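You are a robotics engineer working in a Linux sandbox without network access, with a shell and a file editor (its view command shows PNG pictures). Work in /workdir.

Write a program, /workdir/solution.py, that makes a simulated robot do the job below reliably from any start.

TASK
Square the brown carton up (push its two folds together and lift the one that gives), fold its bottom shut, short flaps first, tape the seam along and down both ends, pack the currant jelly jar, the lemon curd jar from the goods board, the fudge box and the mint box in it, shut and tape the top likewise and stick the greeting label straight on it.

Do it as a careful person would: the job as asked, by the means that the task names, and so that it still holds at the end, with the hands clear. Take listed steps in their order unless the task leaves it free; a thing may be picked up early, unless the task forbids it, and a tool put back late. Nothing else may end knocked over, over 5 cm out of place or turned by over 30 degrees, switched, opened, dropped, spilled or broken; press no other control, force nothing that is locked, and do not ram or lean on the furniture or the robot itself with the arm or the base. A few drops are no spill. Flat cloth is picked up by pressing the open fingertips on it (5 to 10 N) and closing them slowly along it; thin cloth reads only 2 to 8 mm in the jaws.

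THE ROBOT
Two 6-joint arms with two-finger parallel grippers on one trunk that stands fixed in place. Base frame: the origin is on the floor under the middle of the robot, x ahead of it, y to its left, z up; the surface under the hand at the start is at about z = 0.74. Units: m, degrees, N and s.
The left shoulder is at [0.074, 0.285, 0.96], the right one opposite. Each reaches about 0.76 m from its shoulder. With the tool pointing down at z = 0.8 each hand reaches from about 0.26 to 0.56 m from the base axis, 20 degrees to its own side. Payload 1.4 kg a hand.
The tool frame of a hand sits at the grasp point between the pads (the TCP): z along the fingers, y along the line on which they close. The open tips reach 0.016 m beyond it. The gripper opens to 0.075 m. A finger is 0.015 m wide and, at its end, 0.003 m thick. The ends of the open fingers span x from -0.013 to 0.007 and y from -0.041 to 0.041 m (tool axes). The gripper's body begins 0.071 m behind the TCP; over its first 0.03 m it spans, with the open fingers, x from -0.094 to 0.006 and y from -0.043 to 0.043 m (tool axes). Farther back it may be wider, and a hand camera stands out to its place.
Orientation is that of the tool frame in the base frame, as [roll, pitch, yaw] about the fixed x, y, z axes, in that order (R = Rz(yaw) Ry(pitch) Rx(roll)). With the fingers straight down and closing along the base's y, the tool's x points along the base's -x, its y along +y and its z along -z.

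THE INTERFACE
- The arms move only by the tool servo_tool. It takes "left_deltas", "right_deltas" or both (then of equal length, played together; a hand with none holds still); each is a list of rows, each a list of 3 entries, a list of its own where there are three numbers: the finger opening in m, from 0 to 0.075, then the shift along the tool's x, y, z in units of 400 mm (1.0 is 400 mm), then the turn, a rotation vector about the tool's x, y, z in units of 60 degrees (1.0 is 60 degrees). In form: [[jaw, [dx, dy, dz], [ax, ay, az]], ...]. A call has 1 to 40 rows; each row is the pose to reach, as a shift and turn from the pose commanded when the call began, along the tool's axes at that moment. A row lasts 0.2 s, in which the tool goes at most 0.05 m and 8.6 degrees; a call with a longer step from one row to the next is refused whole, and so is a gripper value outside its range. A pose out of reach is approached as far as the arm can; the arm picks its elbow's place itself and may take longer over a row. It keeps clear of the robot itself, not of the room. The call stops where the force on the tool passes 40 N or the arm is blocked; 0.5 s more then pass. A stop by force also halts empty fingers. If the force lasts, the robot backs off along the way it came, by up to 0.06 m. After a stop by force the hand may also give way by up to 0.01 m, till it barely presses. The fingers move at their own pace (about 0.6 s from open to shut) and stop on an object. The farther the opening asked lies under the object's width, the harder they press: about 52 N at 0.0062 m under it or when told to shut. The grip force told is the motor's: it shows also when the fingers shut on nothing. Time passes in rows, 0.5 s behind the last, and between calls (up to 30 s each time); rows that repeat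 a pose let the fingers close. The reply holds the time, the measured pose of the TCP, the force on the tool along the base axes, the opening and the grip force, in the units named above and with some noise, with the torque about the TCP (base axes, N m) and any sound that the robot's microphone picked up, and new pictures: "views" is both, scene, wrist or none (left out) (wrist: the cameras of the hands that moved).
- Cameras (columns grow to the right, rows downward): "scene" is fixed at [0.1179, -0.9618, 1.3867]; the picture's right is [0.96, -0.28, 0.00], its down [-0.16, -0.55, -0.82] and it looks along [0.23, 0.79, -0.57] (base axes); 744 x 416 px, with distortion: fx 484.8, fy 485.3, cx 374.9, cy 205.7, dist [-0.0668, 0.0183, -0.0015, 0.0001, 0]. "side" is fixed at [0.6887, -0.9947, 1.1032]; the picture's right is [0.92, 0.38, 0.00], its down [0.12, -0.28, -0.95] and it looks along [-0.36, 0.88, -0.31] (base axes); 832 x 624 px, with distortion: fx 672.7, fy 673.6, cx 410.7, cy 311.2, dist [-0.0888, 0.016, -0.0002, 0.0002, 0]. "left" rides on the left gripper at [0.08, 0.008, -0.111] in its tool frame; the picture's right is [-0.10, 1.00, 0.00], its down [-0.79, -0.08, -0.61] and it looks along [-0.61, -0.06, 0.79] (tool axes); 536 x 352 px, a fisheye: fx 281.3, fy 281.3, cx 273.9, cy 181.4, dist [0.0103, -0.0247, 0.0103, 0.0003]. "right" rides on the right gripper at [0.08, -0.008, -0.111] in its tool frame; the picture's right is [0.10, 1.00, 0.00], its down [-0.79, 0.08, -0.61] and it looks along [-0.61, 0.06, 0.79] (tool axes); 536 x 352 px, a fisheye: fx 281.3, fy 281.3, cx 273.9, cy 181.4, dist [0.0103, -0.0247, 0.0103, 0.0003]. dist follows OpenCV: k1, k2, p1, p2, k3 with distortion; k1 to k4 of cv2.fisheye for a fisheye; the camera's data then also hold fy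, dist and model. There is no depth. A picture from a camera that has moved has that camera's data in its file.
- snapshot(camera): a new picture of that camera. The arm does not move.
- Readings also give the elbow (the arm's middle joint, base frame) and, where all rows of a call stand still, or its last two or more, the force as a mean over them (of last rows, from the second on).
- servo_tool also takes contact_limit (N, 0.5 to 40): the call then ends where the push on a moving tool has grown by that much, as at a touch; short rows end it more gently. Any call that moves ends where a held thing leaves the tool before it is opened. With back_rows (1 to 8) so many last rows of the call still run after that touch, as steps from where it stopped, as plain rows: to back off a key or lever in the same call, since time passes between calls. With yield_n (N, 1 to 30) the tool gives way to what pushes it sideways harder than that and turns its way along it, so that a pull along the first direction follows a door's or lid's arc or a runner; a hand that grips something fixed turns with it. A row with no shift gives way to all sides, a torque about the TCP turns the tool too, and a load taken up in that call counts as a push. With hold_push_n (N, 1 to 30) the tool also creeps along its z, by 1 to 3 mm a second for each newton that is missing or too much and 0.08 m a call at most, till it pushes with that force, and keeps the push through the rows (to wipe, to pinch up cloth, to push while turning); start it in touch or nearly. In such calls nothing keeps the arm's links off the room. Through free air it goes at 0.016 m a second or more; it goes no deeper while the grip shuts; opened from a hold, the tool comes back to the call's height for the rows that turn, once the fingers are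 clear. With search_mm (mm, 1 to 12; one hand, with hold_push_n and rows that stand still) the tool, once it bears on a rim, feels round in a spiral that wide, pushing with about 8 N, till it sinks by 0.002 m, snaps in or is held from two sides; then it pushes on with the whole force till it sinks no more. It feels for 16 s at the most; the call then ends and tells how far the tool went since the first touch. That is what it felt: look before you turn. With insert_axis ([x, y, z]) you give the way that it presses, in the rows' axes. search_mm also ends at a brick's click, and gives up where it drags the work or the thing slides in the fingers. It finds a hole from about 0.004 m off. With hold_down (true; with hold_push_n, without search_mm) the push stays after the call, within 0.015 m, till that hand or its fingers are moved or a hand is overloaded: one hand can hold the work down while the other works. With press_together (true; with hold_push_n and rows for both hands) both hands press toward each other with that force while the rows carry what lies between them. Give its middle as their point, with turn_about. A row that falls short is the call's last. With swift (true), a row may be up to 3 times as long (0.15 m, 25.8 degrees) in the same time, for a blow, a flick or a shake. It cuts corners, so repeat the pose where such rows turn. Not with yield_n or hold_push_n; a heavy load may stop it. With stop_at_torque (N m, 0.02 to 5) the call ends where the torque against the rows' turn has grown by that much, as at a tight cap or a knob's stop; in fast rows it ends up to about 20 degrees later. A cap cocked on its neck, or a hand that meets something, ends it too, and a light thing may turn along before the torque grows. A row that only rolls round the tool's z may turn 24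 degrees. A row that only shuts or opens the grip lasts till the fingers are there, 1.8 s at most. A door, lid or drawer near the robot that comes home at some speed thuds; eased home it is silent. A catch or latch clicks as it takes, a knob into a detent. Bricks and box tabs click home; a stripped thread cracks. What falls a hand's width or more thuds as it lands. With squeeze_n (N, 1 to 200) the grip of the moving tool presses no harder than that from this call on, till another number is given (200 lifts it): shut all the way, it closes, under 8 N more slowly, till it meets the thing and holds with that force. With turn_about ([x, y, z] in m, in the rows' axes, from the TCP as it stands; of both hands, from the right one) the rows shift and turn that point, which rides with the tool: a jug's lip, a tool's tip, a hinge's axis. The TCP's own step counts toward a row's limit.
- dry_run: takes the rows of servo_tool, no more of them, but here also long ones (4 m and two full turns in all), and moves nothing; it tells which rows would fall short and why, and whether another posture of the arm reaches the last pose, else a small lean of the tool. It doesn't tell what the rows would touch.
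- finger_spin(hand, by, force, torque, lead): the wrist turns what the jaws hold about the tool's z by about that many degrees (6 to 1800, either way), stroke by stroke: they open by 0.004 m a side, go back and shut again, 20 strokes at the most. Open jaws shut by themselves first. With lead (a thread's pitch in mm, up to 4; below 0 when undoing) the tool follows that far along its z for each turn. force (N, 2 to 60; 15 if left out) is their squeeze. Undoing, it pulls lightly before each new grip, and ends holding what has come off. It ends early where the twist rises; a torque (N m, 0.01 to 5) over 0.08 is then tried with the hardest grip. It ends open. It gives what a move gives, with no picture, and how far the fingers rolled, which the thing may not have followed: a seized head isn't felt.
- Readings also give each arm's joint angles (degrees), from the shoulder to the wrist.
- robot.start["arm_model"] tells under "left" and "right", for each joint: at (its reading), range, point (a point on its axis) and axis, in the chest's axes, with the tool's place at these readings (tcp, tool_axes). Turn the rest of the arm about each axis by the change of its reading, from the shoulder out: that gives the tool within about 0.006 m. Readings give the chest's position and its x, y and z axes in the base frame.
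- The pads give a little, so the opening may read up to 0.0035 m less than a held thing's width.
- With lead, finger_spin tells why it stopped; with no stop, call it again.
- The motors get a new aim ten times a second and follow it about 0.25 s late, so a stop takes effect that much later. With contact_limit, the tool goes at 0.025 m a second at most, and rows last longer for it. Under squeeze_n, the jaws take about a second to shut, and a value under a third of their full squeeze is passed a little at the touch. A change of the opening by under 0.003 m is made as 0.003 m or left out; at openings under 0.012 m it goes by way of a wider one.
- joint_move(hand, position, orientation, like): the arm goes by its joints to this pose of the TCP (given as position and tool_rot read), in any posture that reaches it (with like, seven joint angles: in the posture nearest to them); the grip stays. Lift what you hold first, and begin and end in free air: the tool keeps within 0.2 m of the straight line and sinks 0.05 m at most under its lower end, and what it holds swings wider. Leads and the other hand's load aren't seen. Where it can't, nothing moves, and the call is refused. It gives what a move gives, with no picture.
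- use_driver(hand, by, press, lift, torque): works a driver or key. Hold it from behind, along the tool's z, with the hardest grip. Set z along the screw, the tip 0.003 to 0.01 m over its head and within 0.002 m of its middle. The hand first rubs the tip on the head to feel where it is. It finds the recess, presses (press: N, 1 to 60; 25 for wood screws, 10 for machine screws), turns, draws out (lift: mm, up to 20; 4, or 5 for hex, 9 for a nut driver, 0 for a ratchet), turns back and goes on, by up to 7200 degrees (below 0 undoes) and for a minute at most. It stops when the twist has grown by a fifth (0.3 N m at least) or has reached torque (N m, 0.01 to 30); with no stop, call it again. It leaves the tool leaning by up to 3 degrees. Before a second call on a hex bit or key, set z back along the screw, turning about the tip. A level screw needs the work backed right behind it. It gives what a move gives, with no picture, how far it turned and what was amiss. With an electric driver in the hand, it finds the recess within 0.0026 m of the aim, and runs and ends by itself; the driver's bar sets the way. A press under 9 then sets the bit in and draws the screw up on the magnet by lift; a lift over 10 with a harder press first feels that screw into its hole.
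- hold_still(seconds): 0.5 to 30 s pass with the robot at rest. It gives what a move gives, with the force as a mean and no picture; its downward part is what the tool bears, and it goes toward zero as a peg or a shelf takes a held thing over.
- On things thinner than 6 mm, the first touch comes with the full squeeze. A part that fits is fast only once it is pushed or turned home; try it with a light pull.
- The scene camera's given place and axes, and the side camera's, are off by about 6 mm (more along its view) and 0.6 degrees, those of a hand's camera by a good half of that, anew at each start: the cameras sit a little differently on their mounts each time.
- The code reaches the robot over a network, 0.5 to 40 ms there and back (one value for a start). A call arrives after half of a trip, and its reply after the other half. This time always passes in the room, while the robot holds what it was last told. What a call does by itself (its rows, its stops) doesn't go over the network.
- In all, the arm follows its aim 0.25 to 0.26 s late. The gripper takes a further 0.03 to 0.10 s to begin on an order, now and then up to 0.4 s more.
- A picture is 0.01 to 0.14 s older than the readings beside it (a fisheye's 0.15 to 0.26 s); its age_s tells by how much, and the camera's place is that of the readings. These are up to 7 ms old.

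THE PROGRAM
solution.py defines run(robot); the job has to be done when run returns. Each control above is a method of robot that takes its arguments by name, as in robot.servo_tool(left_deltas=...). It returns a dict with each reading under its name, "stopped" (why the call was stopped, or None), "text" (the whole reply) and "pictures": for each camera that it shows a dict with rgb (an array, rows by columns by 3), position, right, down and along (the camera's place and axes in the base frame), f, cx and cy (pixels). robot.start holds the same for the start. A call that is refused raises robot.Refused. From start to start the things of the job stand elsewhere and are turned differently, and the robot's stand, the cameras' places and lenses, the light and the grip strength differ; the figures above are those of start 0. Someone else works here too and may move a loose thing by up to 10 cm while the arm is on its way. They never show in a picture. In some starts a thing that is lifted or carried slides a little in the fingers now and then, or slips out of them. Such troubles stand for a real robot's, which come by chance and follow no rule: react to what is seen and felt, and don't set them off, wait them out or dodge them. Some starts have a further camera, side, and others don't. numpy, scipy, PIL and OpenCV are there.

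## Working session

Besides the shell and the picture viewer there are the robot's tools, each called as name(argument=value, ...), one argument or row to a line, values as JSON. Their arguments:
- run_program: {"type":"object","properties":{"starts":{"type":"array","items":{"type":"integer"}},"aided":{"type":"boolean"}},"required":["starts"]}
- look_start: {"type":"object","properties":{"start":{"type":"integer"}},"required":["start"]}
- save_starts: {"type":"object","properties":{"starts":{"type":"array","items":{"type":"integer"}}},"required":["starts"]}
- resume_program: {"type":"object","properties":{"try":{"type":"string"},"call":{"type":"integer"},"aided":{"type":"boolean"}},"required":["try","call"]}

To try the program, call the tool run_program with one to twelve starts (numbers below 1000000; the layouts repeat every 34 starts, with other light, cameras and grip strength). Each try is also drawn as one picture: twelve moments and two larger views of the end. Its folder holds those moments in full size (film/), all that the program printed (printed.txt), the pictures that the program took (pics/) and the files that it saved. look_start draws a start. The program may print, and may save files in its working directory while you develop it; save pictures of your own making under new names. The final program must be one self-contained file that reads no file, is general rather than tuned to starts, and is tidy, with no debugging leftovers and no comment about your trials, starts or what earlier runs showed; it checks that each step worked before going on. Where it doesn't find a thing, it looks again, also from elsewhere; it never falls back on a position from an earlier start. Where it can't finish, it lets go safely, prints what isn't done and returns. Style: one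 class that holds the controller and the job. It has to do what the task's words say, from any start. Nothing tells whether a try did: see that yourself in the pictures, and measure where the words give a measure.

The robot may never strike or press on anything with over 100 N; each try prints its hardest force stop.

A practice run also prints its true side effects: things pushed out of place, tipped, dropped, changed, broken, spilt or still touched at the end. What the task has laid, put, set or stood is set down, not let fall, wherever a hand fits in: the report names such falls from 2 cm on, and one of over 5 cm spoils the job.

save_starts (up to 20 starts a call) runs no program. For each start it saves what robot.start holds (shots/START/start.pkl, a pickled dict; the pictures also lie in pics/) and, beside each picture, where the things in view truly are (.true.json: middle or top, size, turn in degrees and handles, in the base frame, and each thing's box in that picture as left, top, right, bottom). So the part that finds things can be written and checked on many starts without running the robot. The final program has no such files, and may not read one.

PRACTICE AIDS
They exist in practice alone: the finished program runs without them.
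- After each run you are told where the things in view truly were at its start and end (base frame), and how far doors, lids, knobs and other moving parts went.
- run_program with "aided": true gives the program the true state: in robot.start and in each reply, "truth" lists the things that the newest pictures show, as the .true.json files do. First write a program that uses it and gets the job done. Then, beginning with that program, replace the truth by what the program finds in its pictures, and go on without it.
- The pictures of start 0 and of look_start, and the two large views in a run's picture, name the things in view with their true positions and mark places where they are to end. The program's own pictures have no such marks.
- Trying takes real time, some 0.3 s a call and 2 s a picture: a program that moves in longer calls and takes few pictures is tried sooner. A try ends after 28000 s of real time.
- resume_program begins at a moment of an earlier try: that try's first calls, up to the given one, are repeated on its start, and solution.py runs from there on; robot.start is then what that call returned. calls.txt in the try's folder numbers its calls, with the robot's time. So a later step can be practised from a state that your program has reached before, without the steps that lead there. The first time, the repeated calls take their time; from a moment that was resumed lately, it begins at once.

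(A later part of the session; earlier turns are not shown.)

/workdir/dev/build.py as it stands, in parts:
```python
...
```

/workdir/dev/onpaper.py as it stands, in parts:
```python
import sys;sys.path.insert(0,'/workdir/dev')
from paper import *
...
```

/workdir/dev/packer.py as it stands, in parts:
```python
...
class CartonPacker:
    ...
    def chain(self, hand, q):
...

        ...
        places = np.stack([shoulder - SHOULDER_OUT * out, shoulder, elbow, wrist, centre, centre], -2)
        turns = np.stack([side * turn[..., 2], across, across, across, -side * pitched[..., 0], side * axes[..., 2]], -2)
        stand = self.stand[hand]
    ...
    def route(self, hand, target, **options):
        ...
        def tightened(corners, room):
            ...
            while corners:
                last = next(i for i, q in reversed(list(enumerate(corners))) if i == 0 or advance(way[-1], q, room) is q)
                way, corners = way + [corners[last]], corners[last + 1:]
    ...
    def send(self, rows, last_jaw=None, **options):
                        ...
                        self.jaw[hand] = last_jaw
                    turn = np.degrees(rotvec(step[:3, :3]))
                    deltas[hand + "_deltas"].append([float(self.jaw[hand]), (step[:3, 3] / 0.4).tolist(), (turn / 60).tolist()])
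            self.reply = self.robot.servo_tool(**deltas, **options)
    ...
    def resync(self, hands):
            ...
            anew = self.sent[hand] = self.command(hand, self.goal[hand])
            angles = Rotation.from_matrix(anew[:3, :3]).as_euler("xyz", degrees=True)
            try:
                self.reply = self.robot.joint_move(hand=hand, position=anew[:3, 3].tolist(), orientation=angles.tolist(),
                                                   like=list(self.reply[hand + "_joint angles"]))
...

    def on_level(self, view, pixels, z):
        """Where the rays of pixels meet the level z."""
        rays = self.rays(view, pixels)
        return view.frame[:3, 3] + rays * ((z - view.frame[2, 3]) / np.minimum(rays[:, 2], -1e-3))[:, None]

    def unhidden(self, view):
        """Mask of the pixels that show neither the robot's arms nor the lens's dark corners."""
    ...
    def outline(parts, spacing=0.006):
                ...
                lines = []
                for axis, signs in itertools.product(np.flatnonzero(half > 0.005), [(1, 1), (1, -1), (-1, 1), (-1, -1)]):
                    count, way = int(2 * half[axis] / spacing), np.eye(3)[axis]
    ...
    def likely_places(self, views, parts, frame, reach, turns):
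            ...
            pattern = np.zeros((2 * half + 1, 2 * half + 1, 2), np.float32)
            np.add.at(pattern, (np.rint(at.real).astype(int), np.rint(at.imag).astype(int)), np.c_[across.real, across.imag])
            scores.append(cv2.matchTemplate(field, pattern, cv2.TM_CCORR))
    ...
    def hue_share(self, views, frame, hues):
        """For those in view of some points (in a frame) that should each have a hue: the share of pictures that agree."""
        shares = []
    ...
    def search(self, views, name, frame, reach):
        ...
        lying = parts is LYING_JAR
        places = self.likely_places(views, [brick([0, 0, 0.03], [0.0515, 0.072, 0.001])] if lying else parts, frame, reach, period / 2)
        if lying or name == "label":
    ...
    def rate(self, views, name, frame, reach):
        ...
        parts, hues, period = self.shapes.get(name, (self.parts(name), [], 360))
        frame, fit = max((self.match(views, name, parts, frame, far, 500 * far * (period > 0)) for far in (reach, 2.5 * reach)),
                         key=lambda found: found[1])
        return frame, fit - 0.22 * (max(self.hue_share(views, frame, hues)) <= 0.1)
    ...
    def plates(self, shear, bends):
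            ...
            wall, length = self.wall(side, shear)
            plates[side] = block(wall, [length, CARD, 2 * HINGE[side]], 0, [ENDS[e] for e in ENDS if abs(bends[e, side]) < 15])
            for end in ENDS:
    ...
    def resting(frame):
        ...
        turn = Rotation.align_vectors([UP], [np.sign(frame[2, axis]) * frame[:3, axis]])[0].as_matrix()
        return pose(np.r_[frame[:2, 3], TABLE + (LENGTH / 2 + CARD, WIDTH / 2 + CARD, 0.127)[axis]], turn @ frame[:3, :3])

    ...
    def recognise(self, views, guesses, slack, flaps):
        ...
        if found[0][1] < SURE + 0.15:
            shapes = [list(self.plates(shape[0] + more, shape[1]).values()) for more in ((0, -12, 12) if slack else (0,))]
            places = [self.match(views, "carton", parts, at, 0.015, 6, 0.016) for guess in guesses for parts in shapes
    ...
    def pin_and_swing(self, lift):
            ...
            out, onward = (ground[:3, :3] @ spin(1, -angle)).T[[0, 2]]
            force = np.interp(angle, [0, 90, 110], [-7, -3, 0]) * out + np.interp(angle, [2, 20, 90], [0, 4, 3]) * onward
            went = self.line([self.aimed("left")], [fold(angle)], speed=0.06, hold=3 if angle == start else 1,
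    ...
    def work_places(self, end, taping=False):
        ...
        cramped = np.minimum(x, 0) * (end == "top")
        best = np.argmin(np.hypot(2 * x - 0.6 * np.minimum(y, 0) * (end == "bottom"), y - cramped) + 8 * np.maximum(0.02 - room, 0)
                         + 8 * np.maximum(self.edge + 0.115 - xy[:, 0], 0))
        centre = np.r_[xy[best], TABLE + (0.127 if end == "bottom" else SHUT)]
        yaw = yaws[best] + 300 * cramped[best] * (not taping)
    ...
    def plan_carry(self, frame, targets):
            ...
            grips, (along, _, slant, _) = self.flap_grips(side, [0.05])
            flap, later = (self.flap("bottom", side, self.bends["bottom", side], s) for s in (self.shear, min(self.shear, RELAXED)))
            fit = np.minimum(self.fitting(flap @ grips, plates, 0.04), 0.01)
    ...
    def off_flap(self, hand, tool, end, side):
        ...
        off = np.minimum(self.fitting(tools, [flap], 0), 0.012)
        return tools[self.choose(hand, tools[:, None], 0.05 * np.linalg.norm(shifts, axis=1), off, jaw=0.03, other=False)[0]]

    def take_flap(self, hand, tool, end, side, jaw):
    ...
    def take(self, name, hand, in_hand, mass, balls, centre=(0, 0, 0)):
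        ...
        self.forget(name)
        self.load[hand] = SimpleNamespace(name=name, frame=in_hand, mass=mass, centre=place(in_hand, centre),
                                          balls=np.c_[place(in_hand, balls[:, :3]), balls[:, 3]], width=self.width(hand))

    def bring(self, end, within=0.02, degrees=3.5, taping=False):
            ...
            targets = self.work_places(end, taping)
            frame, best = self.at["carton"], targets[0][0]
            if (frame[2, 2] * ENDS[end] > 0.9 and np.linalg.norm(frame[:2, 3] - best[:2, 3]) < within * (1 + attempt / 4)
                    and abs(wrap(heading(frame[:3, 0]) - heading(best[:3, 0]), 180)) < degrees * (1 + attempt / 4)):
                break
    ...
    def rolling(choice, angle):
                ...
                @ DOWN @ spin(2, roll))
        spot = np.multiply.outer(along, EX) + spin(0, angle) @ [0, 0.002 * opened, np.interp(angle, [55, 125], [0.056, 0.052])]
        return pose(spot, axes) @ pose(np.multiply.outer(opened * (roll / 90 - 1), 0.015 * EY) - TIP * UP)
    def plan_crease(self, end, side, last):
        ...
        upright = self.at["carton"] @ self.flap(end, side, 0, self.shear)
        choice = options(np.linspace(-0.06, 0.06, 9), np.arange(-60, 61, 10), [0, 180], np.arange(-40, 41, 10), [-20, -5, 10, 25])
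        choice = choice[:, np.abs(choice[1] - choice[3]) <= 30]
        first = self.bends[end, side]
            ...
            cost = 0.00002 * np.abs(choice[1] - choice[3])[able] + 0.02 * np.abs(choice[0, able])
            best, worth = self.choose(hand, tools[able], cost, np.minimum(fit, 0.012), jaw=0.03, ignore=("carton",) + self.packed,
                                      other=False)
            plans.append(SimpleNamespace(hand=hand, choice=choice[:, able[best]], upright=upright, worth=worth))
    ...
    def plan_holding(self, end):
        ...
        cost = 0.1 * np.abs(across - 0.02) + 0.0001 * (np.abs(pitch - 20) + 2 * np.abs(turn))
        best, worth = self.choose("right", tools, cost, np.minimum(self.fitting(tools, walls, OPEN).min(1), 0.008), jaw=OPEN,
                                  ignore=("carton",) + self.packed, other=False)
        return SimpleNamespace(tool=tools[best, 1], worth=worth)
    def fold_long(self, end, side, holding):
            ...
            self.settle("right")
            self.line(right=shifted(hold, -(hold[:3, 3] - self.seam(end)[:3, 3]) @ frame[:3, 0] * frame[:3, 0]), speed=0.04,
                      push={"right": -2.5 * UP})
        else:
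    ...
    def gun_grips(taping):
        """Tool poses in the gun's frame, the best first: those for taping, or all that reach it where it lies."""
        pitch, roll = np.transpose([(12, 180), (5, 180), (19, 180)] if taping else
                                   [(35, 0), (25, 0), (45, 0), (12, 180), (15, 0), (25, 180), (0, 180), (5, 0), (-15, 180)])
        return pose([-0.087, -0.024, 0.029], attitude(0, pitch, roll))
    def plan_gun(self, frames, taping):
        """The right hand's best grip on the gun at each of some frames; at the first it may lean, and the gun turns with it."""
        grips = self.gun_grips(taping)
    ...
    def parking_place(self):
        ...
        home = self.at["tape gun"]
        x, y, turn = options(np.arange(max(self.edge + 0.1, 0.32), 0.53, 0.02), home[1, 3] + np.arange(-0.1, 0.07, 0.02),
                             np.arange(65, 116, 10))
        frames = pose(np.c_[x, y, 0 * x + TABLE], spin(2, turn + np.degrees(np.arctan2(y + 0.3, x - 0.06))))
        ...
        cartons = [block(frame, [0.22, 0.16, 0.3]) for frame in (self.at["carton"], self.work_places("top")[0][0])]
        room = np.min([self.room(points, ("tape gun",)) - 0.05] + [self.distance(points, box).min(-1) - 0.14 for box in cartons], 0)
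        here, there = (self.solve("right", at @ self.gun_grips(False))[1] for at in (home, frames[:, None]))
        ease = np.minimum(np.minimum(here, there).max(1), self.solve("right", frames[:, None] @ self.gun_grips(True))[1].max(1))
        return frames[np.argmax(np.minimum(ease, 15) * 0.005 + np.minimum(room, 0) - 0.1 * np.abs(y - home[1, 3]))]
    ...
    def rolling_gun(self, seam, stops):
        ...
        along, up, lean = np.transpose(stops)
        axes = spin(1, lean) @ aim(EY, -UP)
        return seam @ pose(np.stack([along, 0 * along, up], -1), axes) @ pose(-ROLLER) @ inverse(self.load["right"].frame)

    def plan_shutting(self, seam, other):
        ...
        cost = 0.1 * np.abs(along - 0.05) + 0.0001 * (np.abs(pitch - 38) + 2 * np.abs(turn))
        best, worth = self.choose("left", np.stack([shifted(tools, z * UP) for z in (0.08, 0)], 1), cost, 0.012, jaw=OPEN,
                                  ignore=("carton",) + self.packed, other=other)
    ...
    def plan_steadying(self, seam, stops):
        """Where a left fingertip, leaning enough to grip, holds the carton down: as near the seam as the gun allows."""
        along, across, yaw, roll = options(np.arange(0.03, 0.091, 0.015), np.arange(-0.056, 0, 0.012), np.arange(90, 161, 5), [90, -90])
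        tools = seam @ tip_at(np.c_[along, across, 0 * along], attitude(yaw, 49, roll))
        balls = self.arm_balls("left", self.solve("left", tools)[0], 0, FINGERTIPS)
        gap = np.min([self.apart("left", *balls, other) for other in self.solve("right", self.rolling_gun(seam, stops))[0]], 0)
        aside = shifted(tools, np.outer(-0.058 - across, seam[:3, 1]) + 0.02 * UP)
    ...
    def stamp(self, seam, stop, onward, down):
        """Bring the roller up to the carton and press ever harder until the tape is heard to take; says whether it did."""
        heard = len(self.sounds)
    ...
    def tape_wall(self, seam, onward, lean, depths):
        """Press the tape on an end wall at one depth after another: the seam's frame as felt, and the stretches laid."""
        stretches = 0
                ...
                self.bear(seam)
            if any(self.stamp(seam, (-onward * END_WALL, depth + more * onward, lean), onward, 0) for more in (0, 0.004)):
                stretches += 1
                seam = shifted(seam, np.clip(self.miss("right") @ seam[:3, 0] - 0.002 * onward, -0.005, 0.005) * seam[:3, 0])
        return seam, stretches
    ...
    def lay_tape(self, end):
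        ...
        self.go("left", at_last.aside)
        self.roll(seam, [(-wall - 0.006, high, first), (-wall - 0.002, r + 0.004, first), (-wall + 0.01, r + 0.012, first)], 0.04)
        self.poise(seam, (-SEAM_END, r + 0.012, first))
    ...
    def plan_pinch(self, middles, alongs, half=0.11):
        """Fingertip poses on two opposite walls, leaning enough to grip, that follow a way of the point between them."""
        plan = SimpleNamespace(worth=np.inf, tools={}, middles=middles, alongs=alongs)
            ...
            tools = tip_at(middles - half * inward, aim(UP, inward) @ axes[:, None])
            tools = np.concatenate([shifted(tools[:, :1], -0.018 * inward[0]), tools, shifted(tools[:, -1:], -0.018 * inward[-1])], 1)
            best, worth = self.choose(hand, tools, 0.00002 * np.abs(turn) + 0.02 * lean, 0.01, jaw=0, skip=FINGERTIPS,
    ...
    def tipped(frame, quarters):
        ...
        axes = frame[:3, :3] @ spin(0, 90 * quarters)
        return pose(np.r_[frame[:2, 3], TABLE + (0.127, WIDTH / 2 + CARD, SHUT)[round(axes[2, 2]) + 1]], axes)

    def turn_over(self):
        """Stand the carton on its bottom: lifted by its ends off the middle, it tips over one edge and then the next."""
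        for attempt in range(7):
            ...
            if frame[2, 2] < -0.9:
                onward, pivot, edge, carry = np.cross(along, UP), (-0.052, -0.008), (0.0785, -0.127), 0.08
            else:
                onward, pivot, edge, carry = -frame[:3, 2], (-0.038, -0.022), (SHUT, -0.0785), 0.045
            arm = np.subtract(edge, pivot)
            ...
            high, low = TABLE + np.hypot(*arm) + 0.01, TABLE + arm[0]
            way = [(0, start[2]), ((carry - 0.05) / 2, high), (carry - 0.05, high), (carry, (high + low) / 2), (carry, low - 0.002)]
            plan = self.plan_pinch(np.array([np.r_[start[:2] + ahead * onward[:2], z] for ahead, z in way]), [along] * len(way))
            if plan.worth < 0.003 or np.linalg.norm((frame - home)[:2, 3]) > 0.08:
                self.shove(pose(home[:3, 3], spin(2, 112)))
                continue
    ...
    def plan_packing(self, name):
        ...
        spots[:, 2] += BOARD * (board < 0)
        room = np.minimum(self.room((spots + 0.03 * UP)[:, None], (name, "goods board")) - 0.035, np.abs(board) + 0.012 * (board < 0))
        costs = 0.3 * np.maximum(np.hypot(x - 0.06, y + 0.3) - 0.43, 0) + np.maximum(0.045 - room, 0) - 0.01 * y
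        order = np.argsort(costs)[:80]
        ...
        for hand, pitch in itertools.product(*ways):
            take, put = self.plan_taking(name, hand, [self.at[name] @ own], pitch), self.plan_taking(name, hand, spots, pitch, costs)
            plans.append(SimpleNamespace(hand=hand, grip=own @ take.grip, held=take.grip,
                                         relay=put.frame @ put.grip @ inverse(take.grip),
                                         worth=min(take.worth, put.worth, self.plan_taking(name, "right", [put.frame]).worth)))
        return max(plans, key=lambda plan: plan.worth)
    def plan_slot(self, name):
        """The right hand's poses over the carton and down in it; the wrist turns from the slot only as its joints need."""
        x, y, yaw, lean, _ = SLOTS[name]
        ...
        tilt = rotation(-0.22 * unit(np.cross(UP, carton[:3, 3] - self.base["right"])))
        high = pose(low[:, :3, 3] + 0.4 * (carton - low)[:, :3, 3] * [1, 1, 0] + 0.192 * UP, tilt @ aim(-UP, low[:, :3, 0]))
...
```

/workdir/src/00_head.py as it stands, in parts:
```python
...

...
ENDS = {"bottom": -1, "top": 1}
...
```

```bash
cd /workdir && cat > tmp/e5.py <<'EOF'
import sys;sys.path.insert(0,'/workdir/dev')
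from sub import sub
import glob,re
s=open('/workdir/src/00_head.py').read()
a=s.index('TIPPED = {name');b=s.index('SLOTS = dict')
s=s[:a]+'''TIPPED = {name: [(LYING_JAR, [(hue, (0, -0.026, 0.04))], 180)] for name, hue in zip(GOODS[:2], ("red", "yellow"))}
TIPPED.update({name: [([brick([0, 0, z / 2], [x, y, z])], [(hue, (k * x, k * y, z)) for k in (0.4, -0.4)], 180)
                      for x, y, z in ((0.05, 0.042, 0.07), (0.042, 0.07, 0.05))]
               for name, hue in zip(GOODS[2:], ("green", "blue"))})

# The hand just fits into the carton, upright and with its camera outside. For each of the goods: the hand's place in
# the carton's frame, its camera's heading, its lean, and how far off the middle it holds the thing.
'''+s[b:]
open('/workdir/src/00_head.py','w').write(s)
sub('00_','LENGTH, WIDTH, HEIGHT, CARD, FLAP = 0.21, 0.15, 0.101, 0.0035, 0.076','LENGTH, WIDTH, CARD, FLAP = 0.21, 0.15, 0.0035, 0.076',
 '''TIPPED = {name: [(LYING_JAR''','''LYING_PLAN = [brick([0, 0, 0.03], [0.0515, 0.072, 0.001])]
TIPPED = {name: [(LYING_JAR''')
sub('30_','''    def on_level(self, view, pixels, z):
        """Where the rays of pixels meet the level z."""
        rays = self.rays(view, pixels)
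        return view.frame[:3, 3] + rays * ((z - view.frame[2, 3]) / np.minimum(rays[:, 2], -1e-3))[:, None]

''','')
sub('10_','''        turns = np.stack([side * turn[..., 2], across, across, across, -side * pitched[..., 0], side * axes[..., 2]], -2)''',
'''        turns = np.stack([side * turn[..., 2], *[across] * 3, -side * pitched[..., 0], side * axes[..., 2]], -2)''',
'''                last = next(i for i, q in reversed(list(enumerate(corners))) if i == 0 or advance(way[-1], q, room) is q)''',
'''                last = next(i for i, q in reversed(list(enumerate(corners))) if not i or advance(way[-1], q, room) is q)''')
sub('20_','''                    turn = np.degrees(rotvec(step[:3, :3]))
                    deltas[hand + "_deltas"].append([float(self.jaw[hand]), (step[:3, 3] / 0.4).tolist(), (turn / 60).tolist()])''',
'''                    shift, turn = step[:3, 3] / 0.4, np.degrees(rotvec(step[:3, :3])) / 60
                    deltas[hand + "_deltas"].append([float(self.jaw[hand]), shift.tolist(), turn.tolist()])''',
'''            angles = Rotation.from_matrix(anew[:3, :3]).as_euler("xyz", degrees=True)
''','''            angles = Rotation.from_matrix(anew[:3, :3]).as_euler("xyz", degrees=True).tolist()
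''','orientation=angles.tolist(),','orientation=angles,')
sub('50_','''itertools.product(np.flatnonzero(half > 0.005), [(1, 1), (1, -1), (-1, 1), (-1, -1)]):''','''itertools.product(np.flatnonzero(half > 0.005), lattice([1, -1], [1, -1])):''',
'''            np.add.at(pattern, (np.rint(at.real).astype(int), np.rint(at.imag).astype(int)), np.c_[across.real, across.imag])''',
'''            np.add.at(pattern, tuple(np.rint([at.real, at.imag]).astype(int)), np.c_[across.real, across.imag])''',
'''For those in view of some points (in a frame) that should each have a hue: the share of pictures that agree.''','''For each point of a frame that should have a hue and is in view: the share of pictures that agree.''')
sub('55_','[brick([0, 0, 0.03], [0.0515, 0.072, 0.001])] if lying','LYING_PLAN if lying',
'''        frame, fit = max((self.match(views, name, parts, frame, far, 500 * far * (period > 0)) for far in (reach, 2.5 * reach)),
                         key=lambda found: found[1])''','''        found = [self.match(views, name, parts, frame, far, 500 * far * (period > 0)) for far in (reach, 2.5 * reach)]
        frame, fit = max(found, key=lambda pair: pair[1])''')
sub('60_','''            plates[side] = block(wall, [length, CARD, 2 * HINGE[side]], 0, [ENDS[e] for e in ENDS if abs(bends[e, side]) < 15])''',
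'''            unbent = [ENDS[end] for end in ENDS if abs(bends[end, side]) < 15]
            plates[side] = block(wall, [length, CARD, 2 * HINGE[side]], 0, unbent)''',
'''        return pose(np.r_[frame[:2, 3], TABLE + (LENGTH / 2 + CARD, WIDTH / 2 + CARD, 0.127)[axis]], turn @ frame[:3, :3])''',
'''        height = (LENGTH / 2 + CARD, WIDTH / 2 + CARD, RIM)[axis]
        return pose(np.r_[frame[:2, 3], TABLE + height], turn @ frame[:3, :3])''',
'''            shapes = [list(self.plates(shape[0] + more, shape[1]).values()) for more in ((0, -12, 12) if slack else (0,))]''',
'''            shears = shape[0] + np.array([0, -12, 12] if slack else [0])
            shapes = [list(self.plates(shear, shape[1]).values()) for shear in shears]''')
sub('00_','FLAT, SPRUNG, RELAXED, SHUT = 88.0, 15.0, 7.0, 0.0528','''
# The walls' shear from square (degrees), and how far an open and a shut end lie from the carton's middle.
FLAT, SPRUNG, RELAXED = 88.0, 15.0, 7.0
RIM, SHUT = 0.127, 0.0528

# A short flap is bent gripped up to this angle, and a bent flap is held for so many seconds.''',
'''LIKELY, SURE = 0.33, 0.45
HOLDING, STEADYING = 8.5, 12.0
''','''
# How well a shape's edges must fit a picture's.
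LIKELY, SURE = 0.33, 0.45

# Taping: the left hand's forces, the roller's places along the seam, the gun's leans, and the depths down each end.
HOLDING, STEADYING = 8.5, 12.0
''')
sub('70_','''            force = np.interp(angle, [0, 90, 110], [-7, -3, 0]) * out + np.interp(angle, [2, 20, 90], [0, 4, 3]) * onward''',
'''            force = (np.interp(angle, [0, 90, 110], [-7, -3, 0]) * out
                     + np.interp(angle, [2, 20, 90], [0, 4, 3]) * onward)''')
sub('72_','''        best = np.argmin(np.hypot(2 * x - 0.6 * np.minimum(y, 0) * (end == "bottom"), y - cramped) + 8 * np.maximum(0.02 - room, 0)
                         + 8 * np.maximum(self.edge + 0.115 - xy[:, 0], 0))''','''        awkward = np.hypot(2 * x - 0.6 * np.minimum(y, 0) * (end == "bottom"), y - cramped)
        best = np.argmin(awkward + 8 * (np.maximum(0.02 - room, 0) + np.maximum(self.edge + 0.115 - xy[:, 0], 0)))''',
'(0.127 if end','(RIM if end',
'''            flap, later = (self.flap("bottom", side, self.bends["bottom", side], s) for s in (self.shear, min(self.shear, RELAXED)))''',
'''            flap, later = (self.flap("bottom", side, self.bends["bottom", side], shear)
                           for shear in (self.shear, min(self.shear, RELAXED)))''',
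'''        return tools[self.choose(hand, tools[:, None], 0.05 * np.linalg.norm(shifts, axis=1), off, jaw=0.03, other=False)[0]]''',
'''        best, _ = self.choose(hand, tools[:, None], 0.05 * np.linalg.norm(shifts, axis=1), off, jaw=0.03, other=False)
        return tools[best]''',
'''        self.load[hand] = SimpleNamespace(name=name, frame=in_hand, mass=mass, centre=place(in_hand, centre),
                                          balls=np.c_[place(in_hand, balls[:, :3]), balls[:, 3]], width=self.width(hand))''',
'''        balls = np.c_[place(in_hand, balls[:, :3]), balls[:, 3]]
        self.load[hand] = SimpleNamespace(name=name, frame=in_hand, mass=mass, centre=place(in_hand, centre),
                                          balls=balls, width=self.width(hand))''',
'''            frame, best = self.at["carton"], targets[0][0]
            if (frame[2, 2] * ENDS[end] > 0.9 and np.linalg.norm(frame[:2, 3] - best[:2, 3]) < within * (1 + attempt / 4)
                    and abs(wrap(heading(frame[:3, 0]) - heading(best[:3, 0]), 180)) < degrees * (1 + attempt / 4)):''',
'''            frame, best, leeway = self.at["carton"], targets[0][0], 1 + attempt / 4
            if (frame[2, 2] * ENDS[end] > 0.9 and np.linalg.norm(frame[:2, 3] - best[:2, 3]) < within * leeway
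                    and abs(wrap(heading(frame[:3, 0]) - heading(best[:3, 0]), 180)) < degrees * leeway):''')
sub('74_','''        spot = np.multiply.outer(along, EX) + spin(0, angle) @ [0, 0.002 * opened, np.interp(angle, [55, 125], [0.056, 0.052])]''',
'''        reach = np.interp(angle, [GRIPPED, 125], [0.056, 0.052])
        spot = np.multiply.outer(along, EX) + spin(0, angle) @ [0, 0.002 * opened, reach]''',
'''np.arange(-60, 61, 10), [0, 180], np.arange(-40, 41, 10), [-20, -5, 10, 25])''','''np.arange(-60, 61, 10), [0, 180],
                         np.arange(-40, 41, 10), [-20, -5, 10, 25])''',
'''jaw=0.03, ignore=("carton",) + self.packed,
                                      other=False)''','''jaw=0.03,
                                      ignore=("carton",) + self.packed, other=False)''',
'''        best, worth = self.choose("right", tools, cost, np.minimum(self.fitting(tools, walls, OPEN).min(1), 0.008), jaw=OPEN,
                                  ignore=("carton",) + self.packed, other=False)''','''        fit = np.minimum(self.fitting(tools, walls, OPEN).min(1), 0.008)
        best, worth = self.choose("right", tools, cost, fit, jaw=OPEN, ignore=("carton",) + self.packed, other=False)''',
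'''            self.line(right=shifted(hold, -(hold[:3, 3] - self.seam(end)[:3, 3]) @ frame[:3, 0] * frame[:3, 0]), speed=0.04,
                      push={"right": -2.5 * UP})''','''            centred = shifted(hold, (self.seam(end) - hold)[:3, 3] @ frame[:3, 0] * frame[:3, 0])
            self.line(right=centred, speed=0.04, push={"right": -2.5 * UP})''')
sub('76_','''        pitch, roll = np.transpose([(12, 180), (5, 180), (19, 180)] if taping else
                                   [(35, 0), (25, 0), (45, 0), (12, 180), (15, 0), (25, 180), (0, 180), (5, 0), (-15, 180)])''',
'''        others = [(35, 0), (25, 0), (45, 0), (12, 180), (15, 0), (25, 180), (0, 180), (5, 0), (-15, 180)]
        pitch, roll = np.transpose([(12, 180), (5, 180), (19, 180)] if taping else others)''',
"The right hand's best grip on the gun at each of some frames; at the first it may lean, and the gun turns with it.","The right hand's best grip on the gun at some frames; at the first it may lean, and the gun turns with it.",
'''        x, y, turn = options(np.arange(max(self.edge + 0.1, 0.32), 0.53, 0.02), home[1, 3] + np.arange(-0.1, 0.07, 0.02),
                             np.arange(65, 116, 10))''','''        x, y, turn = options(np.arange(max(self.edge + 0.1, 0.32), 0.53, 0.02),
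                             home[1, 3] + np.arange(-0.1, 0.07, 0.02), np.arange(65, 116, 10))''',
'''        room = np.min([self.room(points, ("tape gun",)) - 0.05] + [self.distance(points, box).min(-1) - 0.14 for box in cartons], 0)''',
'''        room = np.min([self.room(points, ("tape gun",)) - 0.05]
                      + [self.distance(points, box).min(-1) - 0.14 for box in cartons], 0)''',
'''        ease = np.minimum(np.minimum(here, there).max(1), self.solve("right", frames[:, None] @ self.gun_grips(True))[1].max(1))''',
'''        taping = self.solve("right", frames[:, None] @ self.gun_grips(True))[1]
        ease = np.minimum(np.minimum(here, there).max(1), taping.max(1))''',
'''        axes = spin(1, lean) @ aim(EY, -UP)
        return seam @ pose(np.stack([along, 0 * along, up], -1), axes) @ pose(-ROLLER) @ inverse(self.load["right"].frame)''',
'''        rollers = pose(np.stack([along, 0 * along, up], -1), spin(1, lean) @ aim(EY, -UP))
        return seam @ rollers @ pose(-ROLLER) @ inverse(self.load["right"].frame)''',
'''        best, worth = self.choose("left", np.stack([shifted(tools, z * UP) for z in (0.08, 0)], 1), cost, 0.012, jaw=OPEN,''',
'''        best, worth = self.choose("left", np.stack([shifted(tools, 0.08 * UP), tools], 1), cost, 0.012, jaw=OPEN,''',
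'''np.arange(-0.056, 0, 0.012), np.arange(90, 161, 5), [90, -90])''','''np.arange(-0.056, 0, 0.012),
                                           np.arange(90, 161, 5), [90, -90])''',
'''        gap = np.min([self.apart("left", *balls, other) for other in self.solve("right", self.rolling_gun(seam, stops))[0]], 0)''',
'''        gun_arm = self.solve("right", self.rolling_gun(seam, stops))[0]
        gap = np.min([self.apart("left", *balls, q) for q in gun_arm], 0)''',
"Bring the roller up to the carton and press ever harder until the tape is heard to take; says whether it did.","Set the roller on the carton and press ever harder until the tape is heard to take; says whether it did.",
"Press the tape on an end wall at one depth after another: the seam's frame as felt, and the stretches laid.","Press the tape on an end wall depth by depth: the seam's frame as felt, and the stretches laid.",
'''            if any(self.stamp(seam, (-onward * END_WALL, depth + more * onward, lean), onward, 0) for more in (0, 0.004)):
                stretches += 1
                seam = shifted(seam, np.clip(self.miss("right") @ seam[:3, 0] - 0.002 * onward, -0.005, 0.005) * seam[:3, 0])''',
'''            stops = [(-onward * END_WALL, depth + more * onward, lean) for more in (0, 0.004)]
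            if any(self.stamp(seam, stop, onward, 0) for stop in stops):
                stretches += 1
                felt = self.miss("right") @ seam[:3, 0] - 0.002 * onward
                seam = shifted(seam, np.clip(felt, -0.005, 0.005) * seam[:3, 0])''',
'''        self.roll(seam, [(-wall - 0.006, high, first), (-wall - 0.002, r + 0.004, first), (-wall + 0.01, r + 0.012, first)], 0.04)''',
'''        corner = [(-wall - 0.006, high, first), (-wall - 0.002, r + 0.004, first), (-wall + 0.01, r + 0.012, first)]
        self.roll(seam, corner, 0.04)''')
sub('78_',"Fingertip poses on two opposite walls, leaning enough to grip, that follow a way of the point between them.","Fingertip poses on two opposite walls, leaning enough to grip, that follow the point between them.",
'''            tools = np.concatenate([shifted(tools[:, :1], -0.018 * inward[0]), tools, shifted(tools[:, -1:], -0.018 * inward[-1])], 1)''',
'''            before, after = (shifted(tools[:, [k]], -0.018 * inward[k]) for k in (0, -1))
            tools = np.concatenate([before, tools, after], 1)''',
"Stand the carton on its bottom: lifted by its ends off the middle, it tips over one edge and then the next.","Stand the carton on its bottom: lifted by its ends off the middle, it tips over one edge after another.",
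'''            way = [(0, start[2]), ((carry - 0.05) / 2, high), (carry - 0.05, high), (carry, (high + low) / 2), (carry, low - 0.002)]
            plan = self.plan_pinch(np.array([np.r_[start[:2] + ahead * onward[:2], z] for ahead, z in way]), [along] * len(way))''',
'''            way = [(0, start[2]), ((carry - 0.05) / 2, high), (carry - 0.05, high), (carry, (high + low) / 2),
                   (carry, low - 0.002)]
            middles = np.array([np.r_[start[:2] + ahead * onward[:2], z] for ahead, z in way])
            plan = self.plan_pinch(middles, [along] * len(way))''','(0.127, WIDTH','(RIM, WIDTH','(0.0785, -0.127)','(WIDTH / 2 + CARD, -RIM)','(SHUT, -0.0785)','(SHUT, -WIDTH / 2 - CARD)')
sub('80_','''        room = np.minimum(self.room((spots + 0.03 * UP)[:, None], (name, "goods board")) - 0.035, np.abs(board) + 0.012 * (board < 0))''',
'''        room = np.minimum(self.room((spots + 0.03 * UP)[:, None], (name, "goods board")) - 0.035,
                          np.abs(board) + 0.012 * (board < 0))''',
'''            take, put = self.plan_taking(name, hand, [self.at[name] @ own], pitch), self.plan_taking(name, hand, spots, pitch, costs)
''','''            take = self.plan_taking(name, hand, [self.at[name] @ own], pitch)
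            put = self.plan_taking(name, hand, spots, pitch, costs)
            worth = min(take.worth, put.worth, self.plan_taking(name, "right", [put.frame]).worth)
''','''relay=put.frame @ put.grip @ inverse(take.grip),
                                         worth=min(take.worth, put.worth, self.plan_taking(name, "right", [put.frame]).worth)))''','''relay=put.frame @ put.grip @ inverse(take.grip), worth=worth))''',
"The right hand's poses over the carton and down in it; the wrist turns from the slot only as its joints need.","The right hand's poses over the carton and down in it; the wrist turns only as far as its joints need.",
'''        high = pose(low[:, :3, 3] + 0.4 * (carton - low)[:, :3, 3] * [1, 1, 0] + 0.192 * UP, tilt @ aim(-UP, low[:, :3, 0]))
        best, worth = self.choose("right", np.stack([high, shifted(low, 0.09 * UP), low], 1), 0.0004 * np.abs(turns), 0.01,
                                  jaw=0.06, ignore=("carton",) + self.packed, other=False)''',
'''        inward = 0.4 * (carton - low)[:, :3, 3] * [1, 1, 0]
        high = pose(low[:, :3, 3] + inward + 0.192 * UP, tilt @ aim(-UP, low[:, :3, 0]))
        best, worth = self.choose("right", np.stack([high, shifted(low, 0.09 * UP), low], 1), 0.0004 * np.abs(turns),
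                                  0.01, jaw=0.06, ignore=("carton",) + self.packed, other=False)''')
EOF
python3 tmp/e5.py; python3 dev/build.py; awk 'length>120{print NR": "$0}' dev/packer.py; cd dev; export OMP_NUM_THREADS=1; (python3 onpaper.py 2 > ../tmp/op2b.txt 2>&1 & python3 onpaper.py 9 > ../tmp/op9b.txt 2>&1; wait); cat ../tmp/op2.txt ../tmp/op2b.txt ../tmp/op9.txt ../tmp/op9b.txt
```

```text
2 [ 0.44 -0.19] | squa8 (route 4s rest:664) | carrR10 | creaR9 creaR6 hold8 long12 long12 | gunR12 gunR12 shut11 stea12 stea12 | P-2@133>112 P10@112>112 P10@112>112 P8@112>131 | packL8 packR8 slot4 | packL8 packR8 slot4 | packL8 packR8 slot5 | packL8 packR8 slot4 | creaR12 creaR0 hold8 long4 long12 | gunR12 gunR12 shut11 stea12 stea11 | labeL6 | gunR12 | | 1127s/66s
2 [ 0.44 -0.19] | squa8 (route 3s rest:673) | carrR10 | creaR9 creaR6 hold8 long12 long12 | gunR12 gunR12 shut11 stea12 stea12 | P-2@133>112 P10@112>112 P10@112>112 P8@112>131 | packL8 packR8 slot4 | packL8 packR8 slot4 | packL8 packR8 slot5 | packL8 packR8 slot4 | creaR12 creaR0 hold8 long4 long12 | gunR12 gunR12 shut11 stea12 stea11 | labeL6 | gunR12 | | 1142s/64s
9 [ 0.44 -0.21] | drag squa7 | carrR10 | creaR9 creaR6 hold8 long12 long12 | gunR12 gunR12 shut11 stea12 stea3 | P2@124>119 P7@119>112 P10@112>112 P10@112>112 P10@112>122 | packR8 slot4 | packR8 slot4 | packR3 slot5 | P1@122>126 packR8 slot4 | creaR12 creaR0 hold8 long6 long12 | gunR12 gunR12 shut11 stea12 stea12 | labeL6 | gunR12 | | 1112s/62s
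9 [ 0.44 -0.21] | drag squa7 (route 3s rest:673) | carrR10 | creaR9 creaR6 hold8 long12 long12 | gunR12 gunR12 shut11 stea12 stea3 | P2@124>119 P7@119>112 P10@112>112 P10@112>112 P10@112>122 | packR8 slot4 | packR8 slot4 | packR3 slot5 | P1@122>126 packR8 slot4 | creaR12 creaR0 hold8 long6 long12 | gunR12 gunR12 shut11 stea12 stea12 | labeL6 | gunR12 | | 1128s/63s
```

```bash
cd /workdir; cat solution.py; python3 dev/build.py; wc -l src/*.py
```

```text
import sys;sys.path.insert(0,'/workdir/dev')
from trial import *
def run(robot): trial(robot)
   268 src/00_head.py
   226 src/10_kin.py
   188 src/20_move.py
    87 src/30_cam.py
   155 src/40_cal.py
   145 src/50_fit.py
   167 src/55_scene.py
   111 src/60_see.py
   149 src/70_square.py
   141 src/72_carry.py
   148 src/74_fold.py
   293 src/76_tape.py
    85 src/78_turn.py
   114 src/80_pack.py
    71 src/82_label.py
    88 src/90_run.py
     3 src/99_tail.py
  2439 total
```

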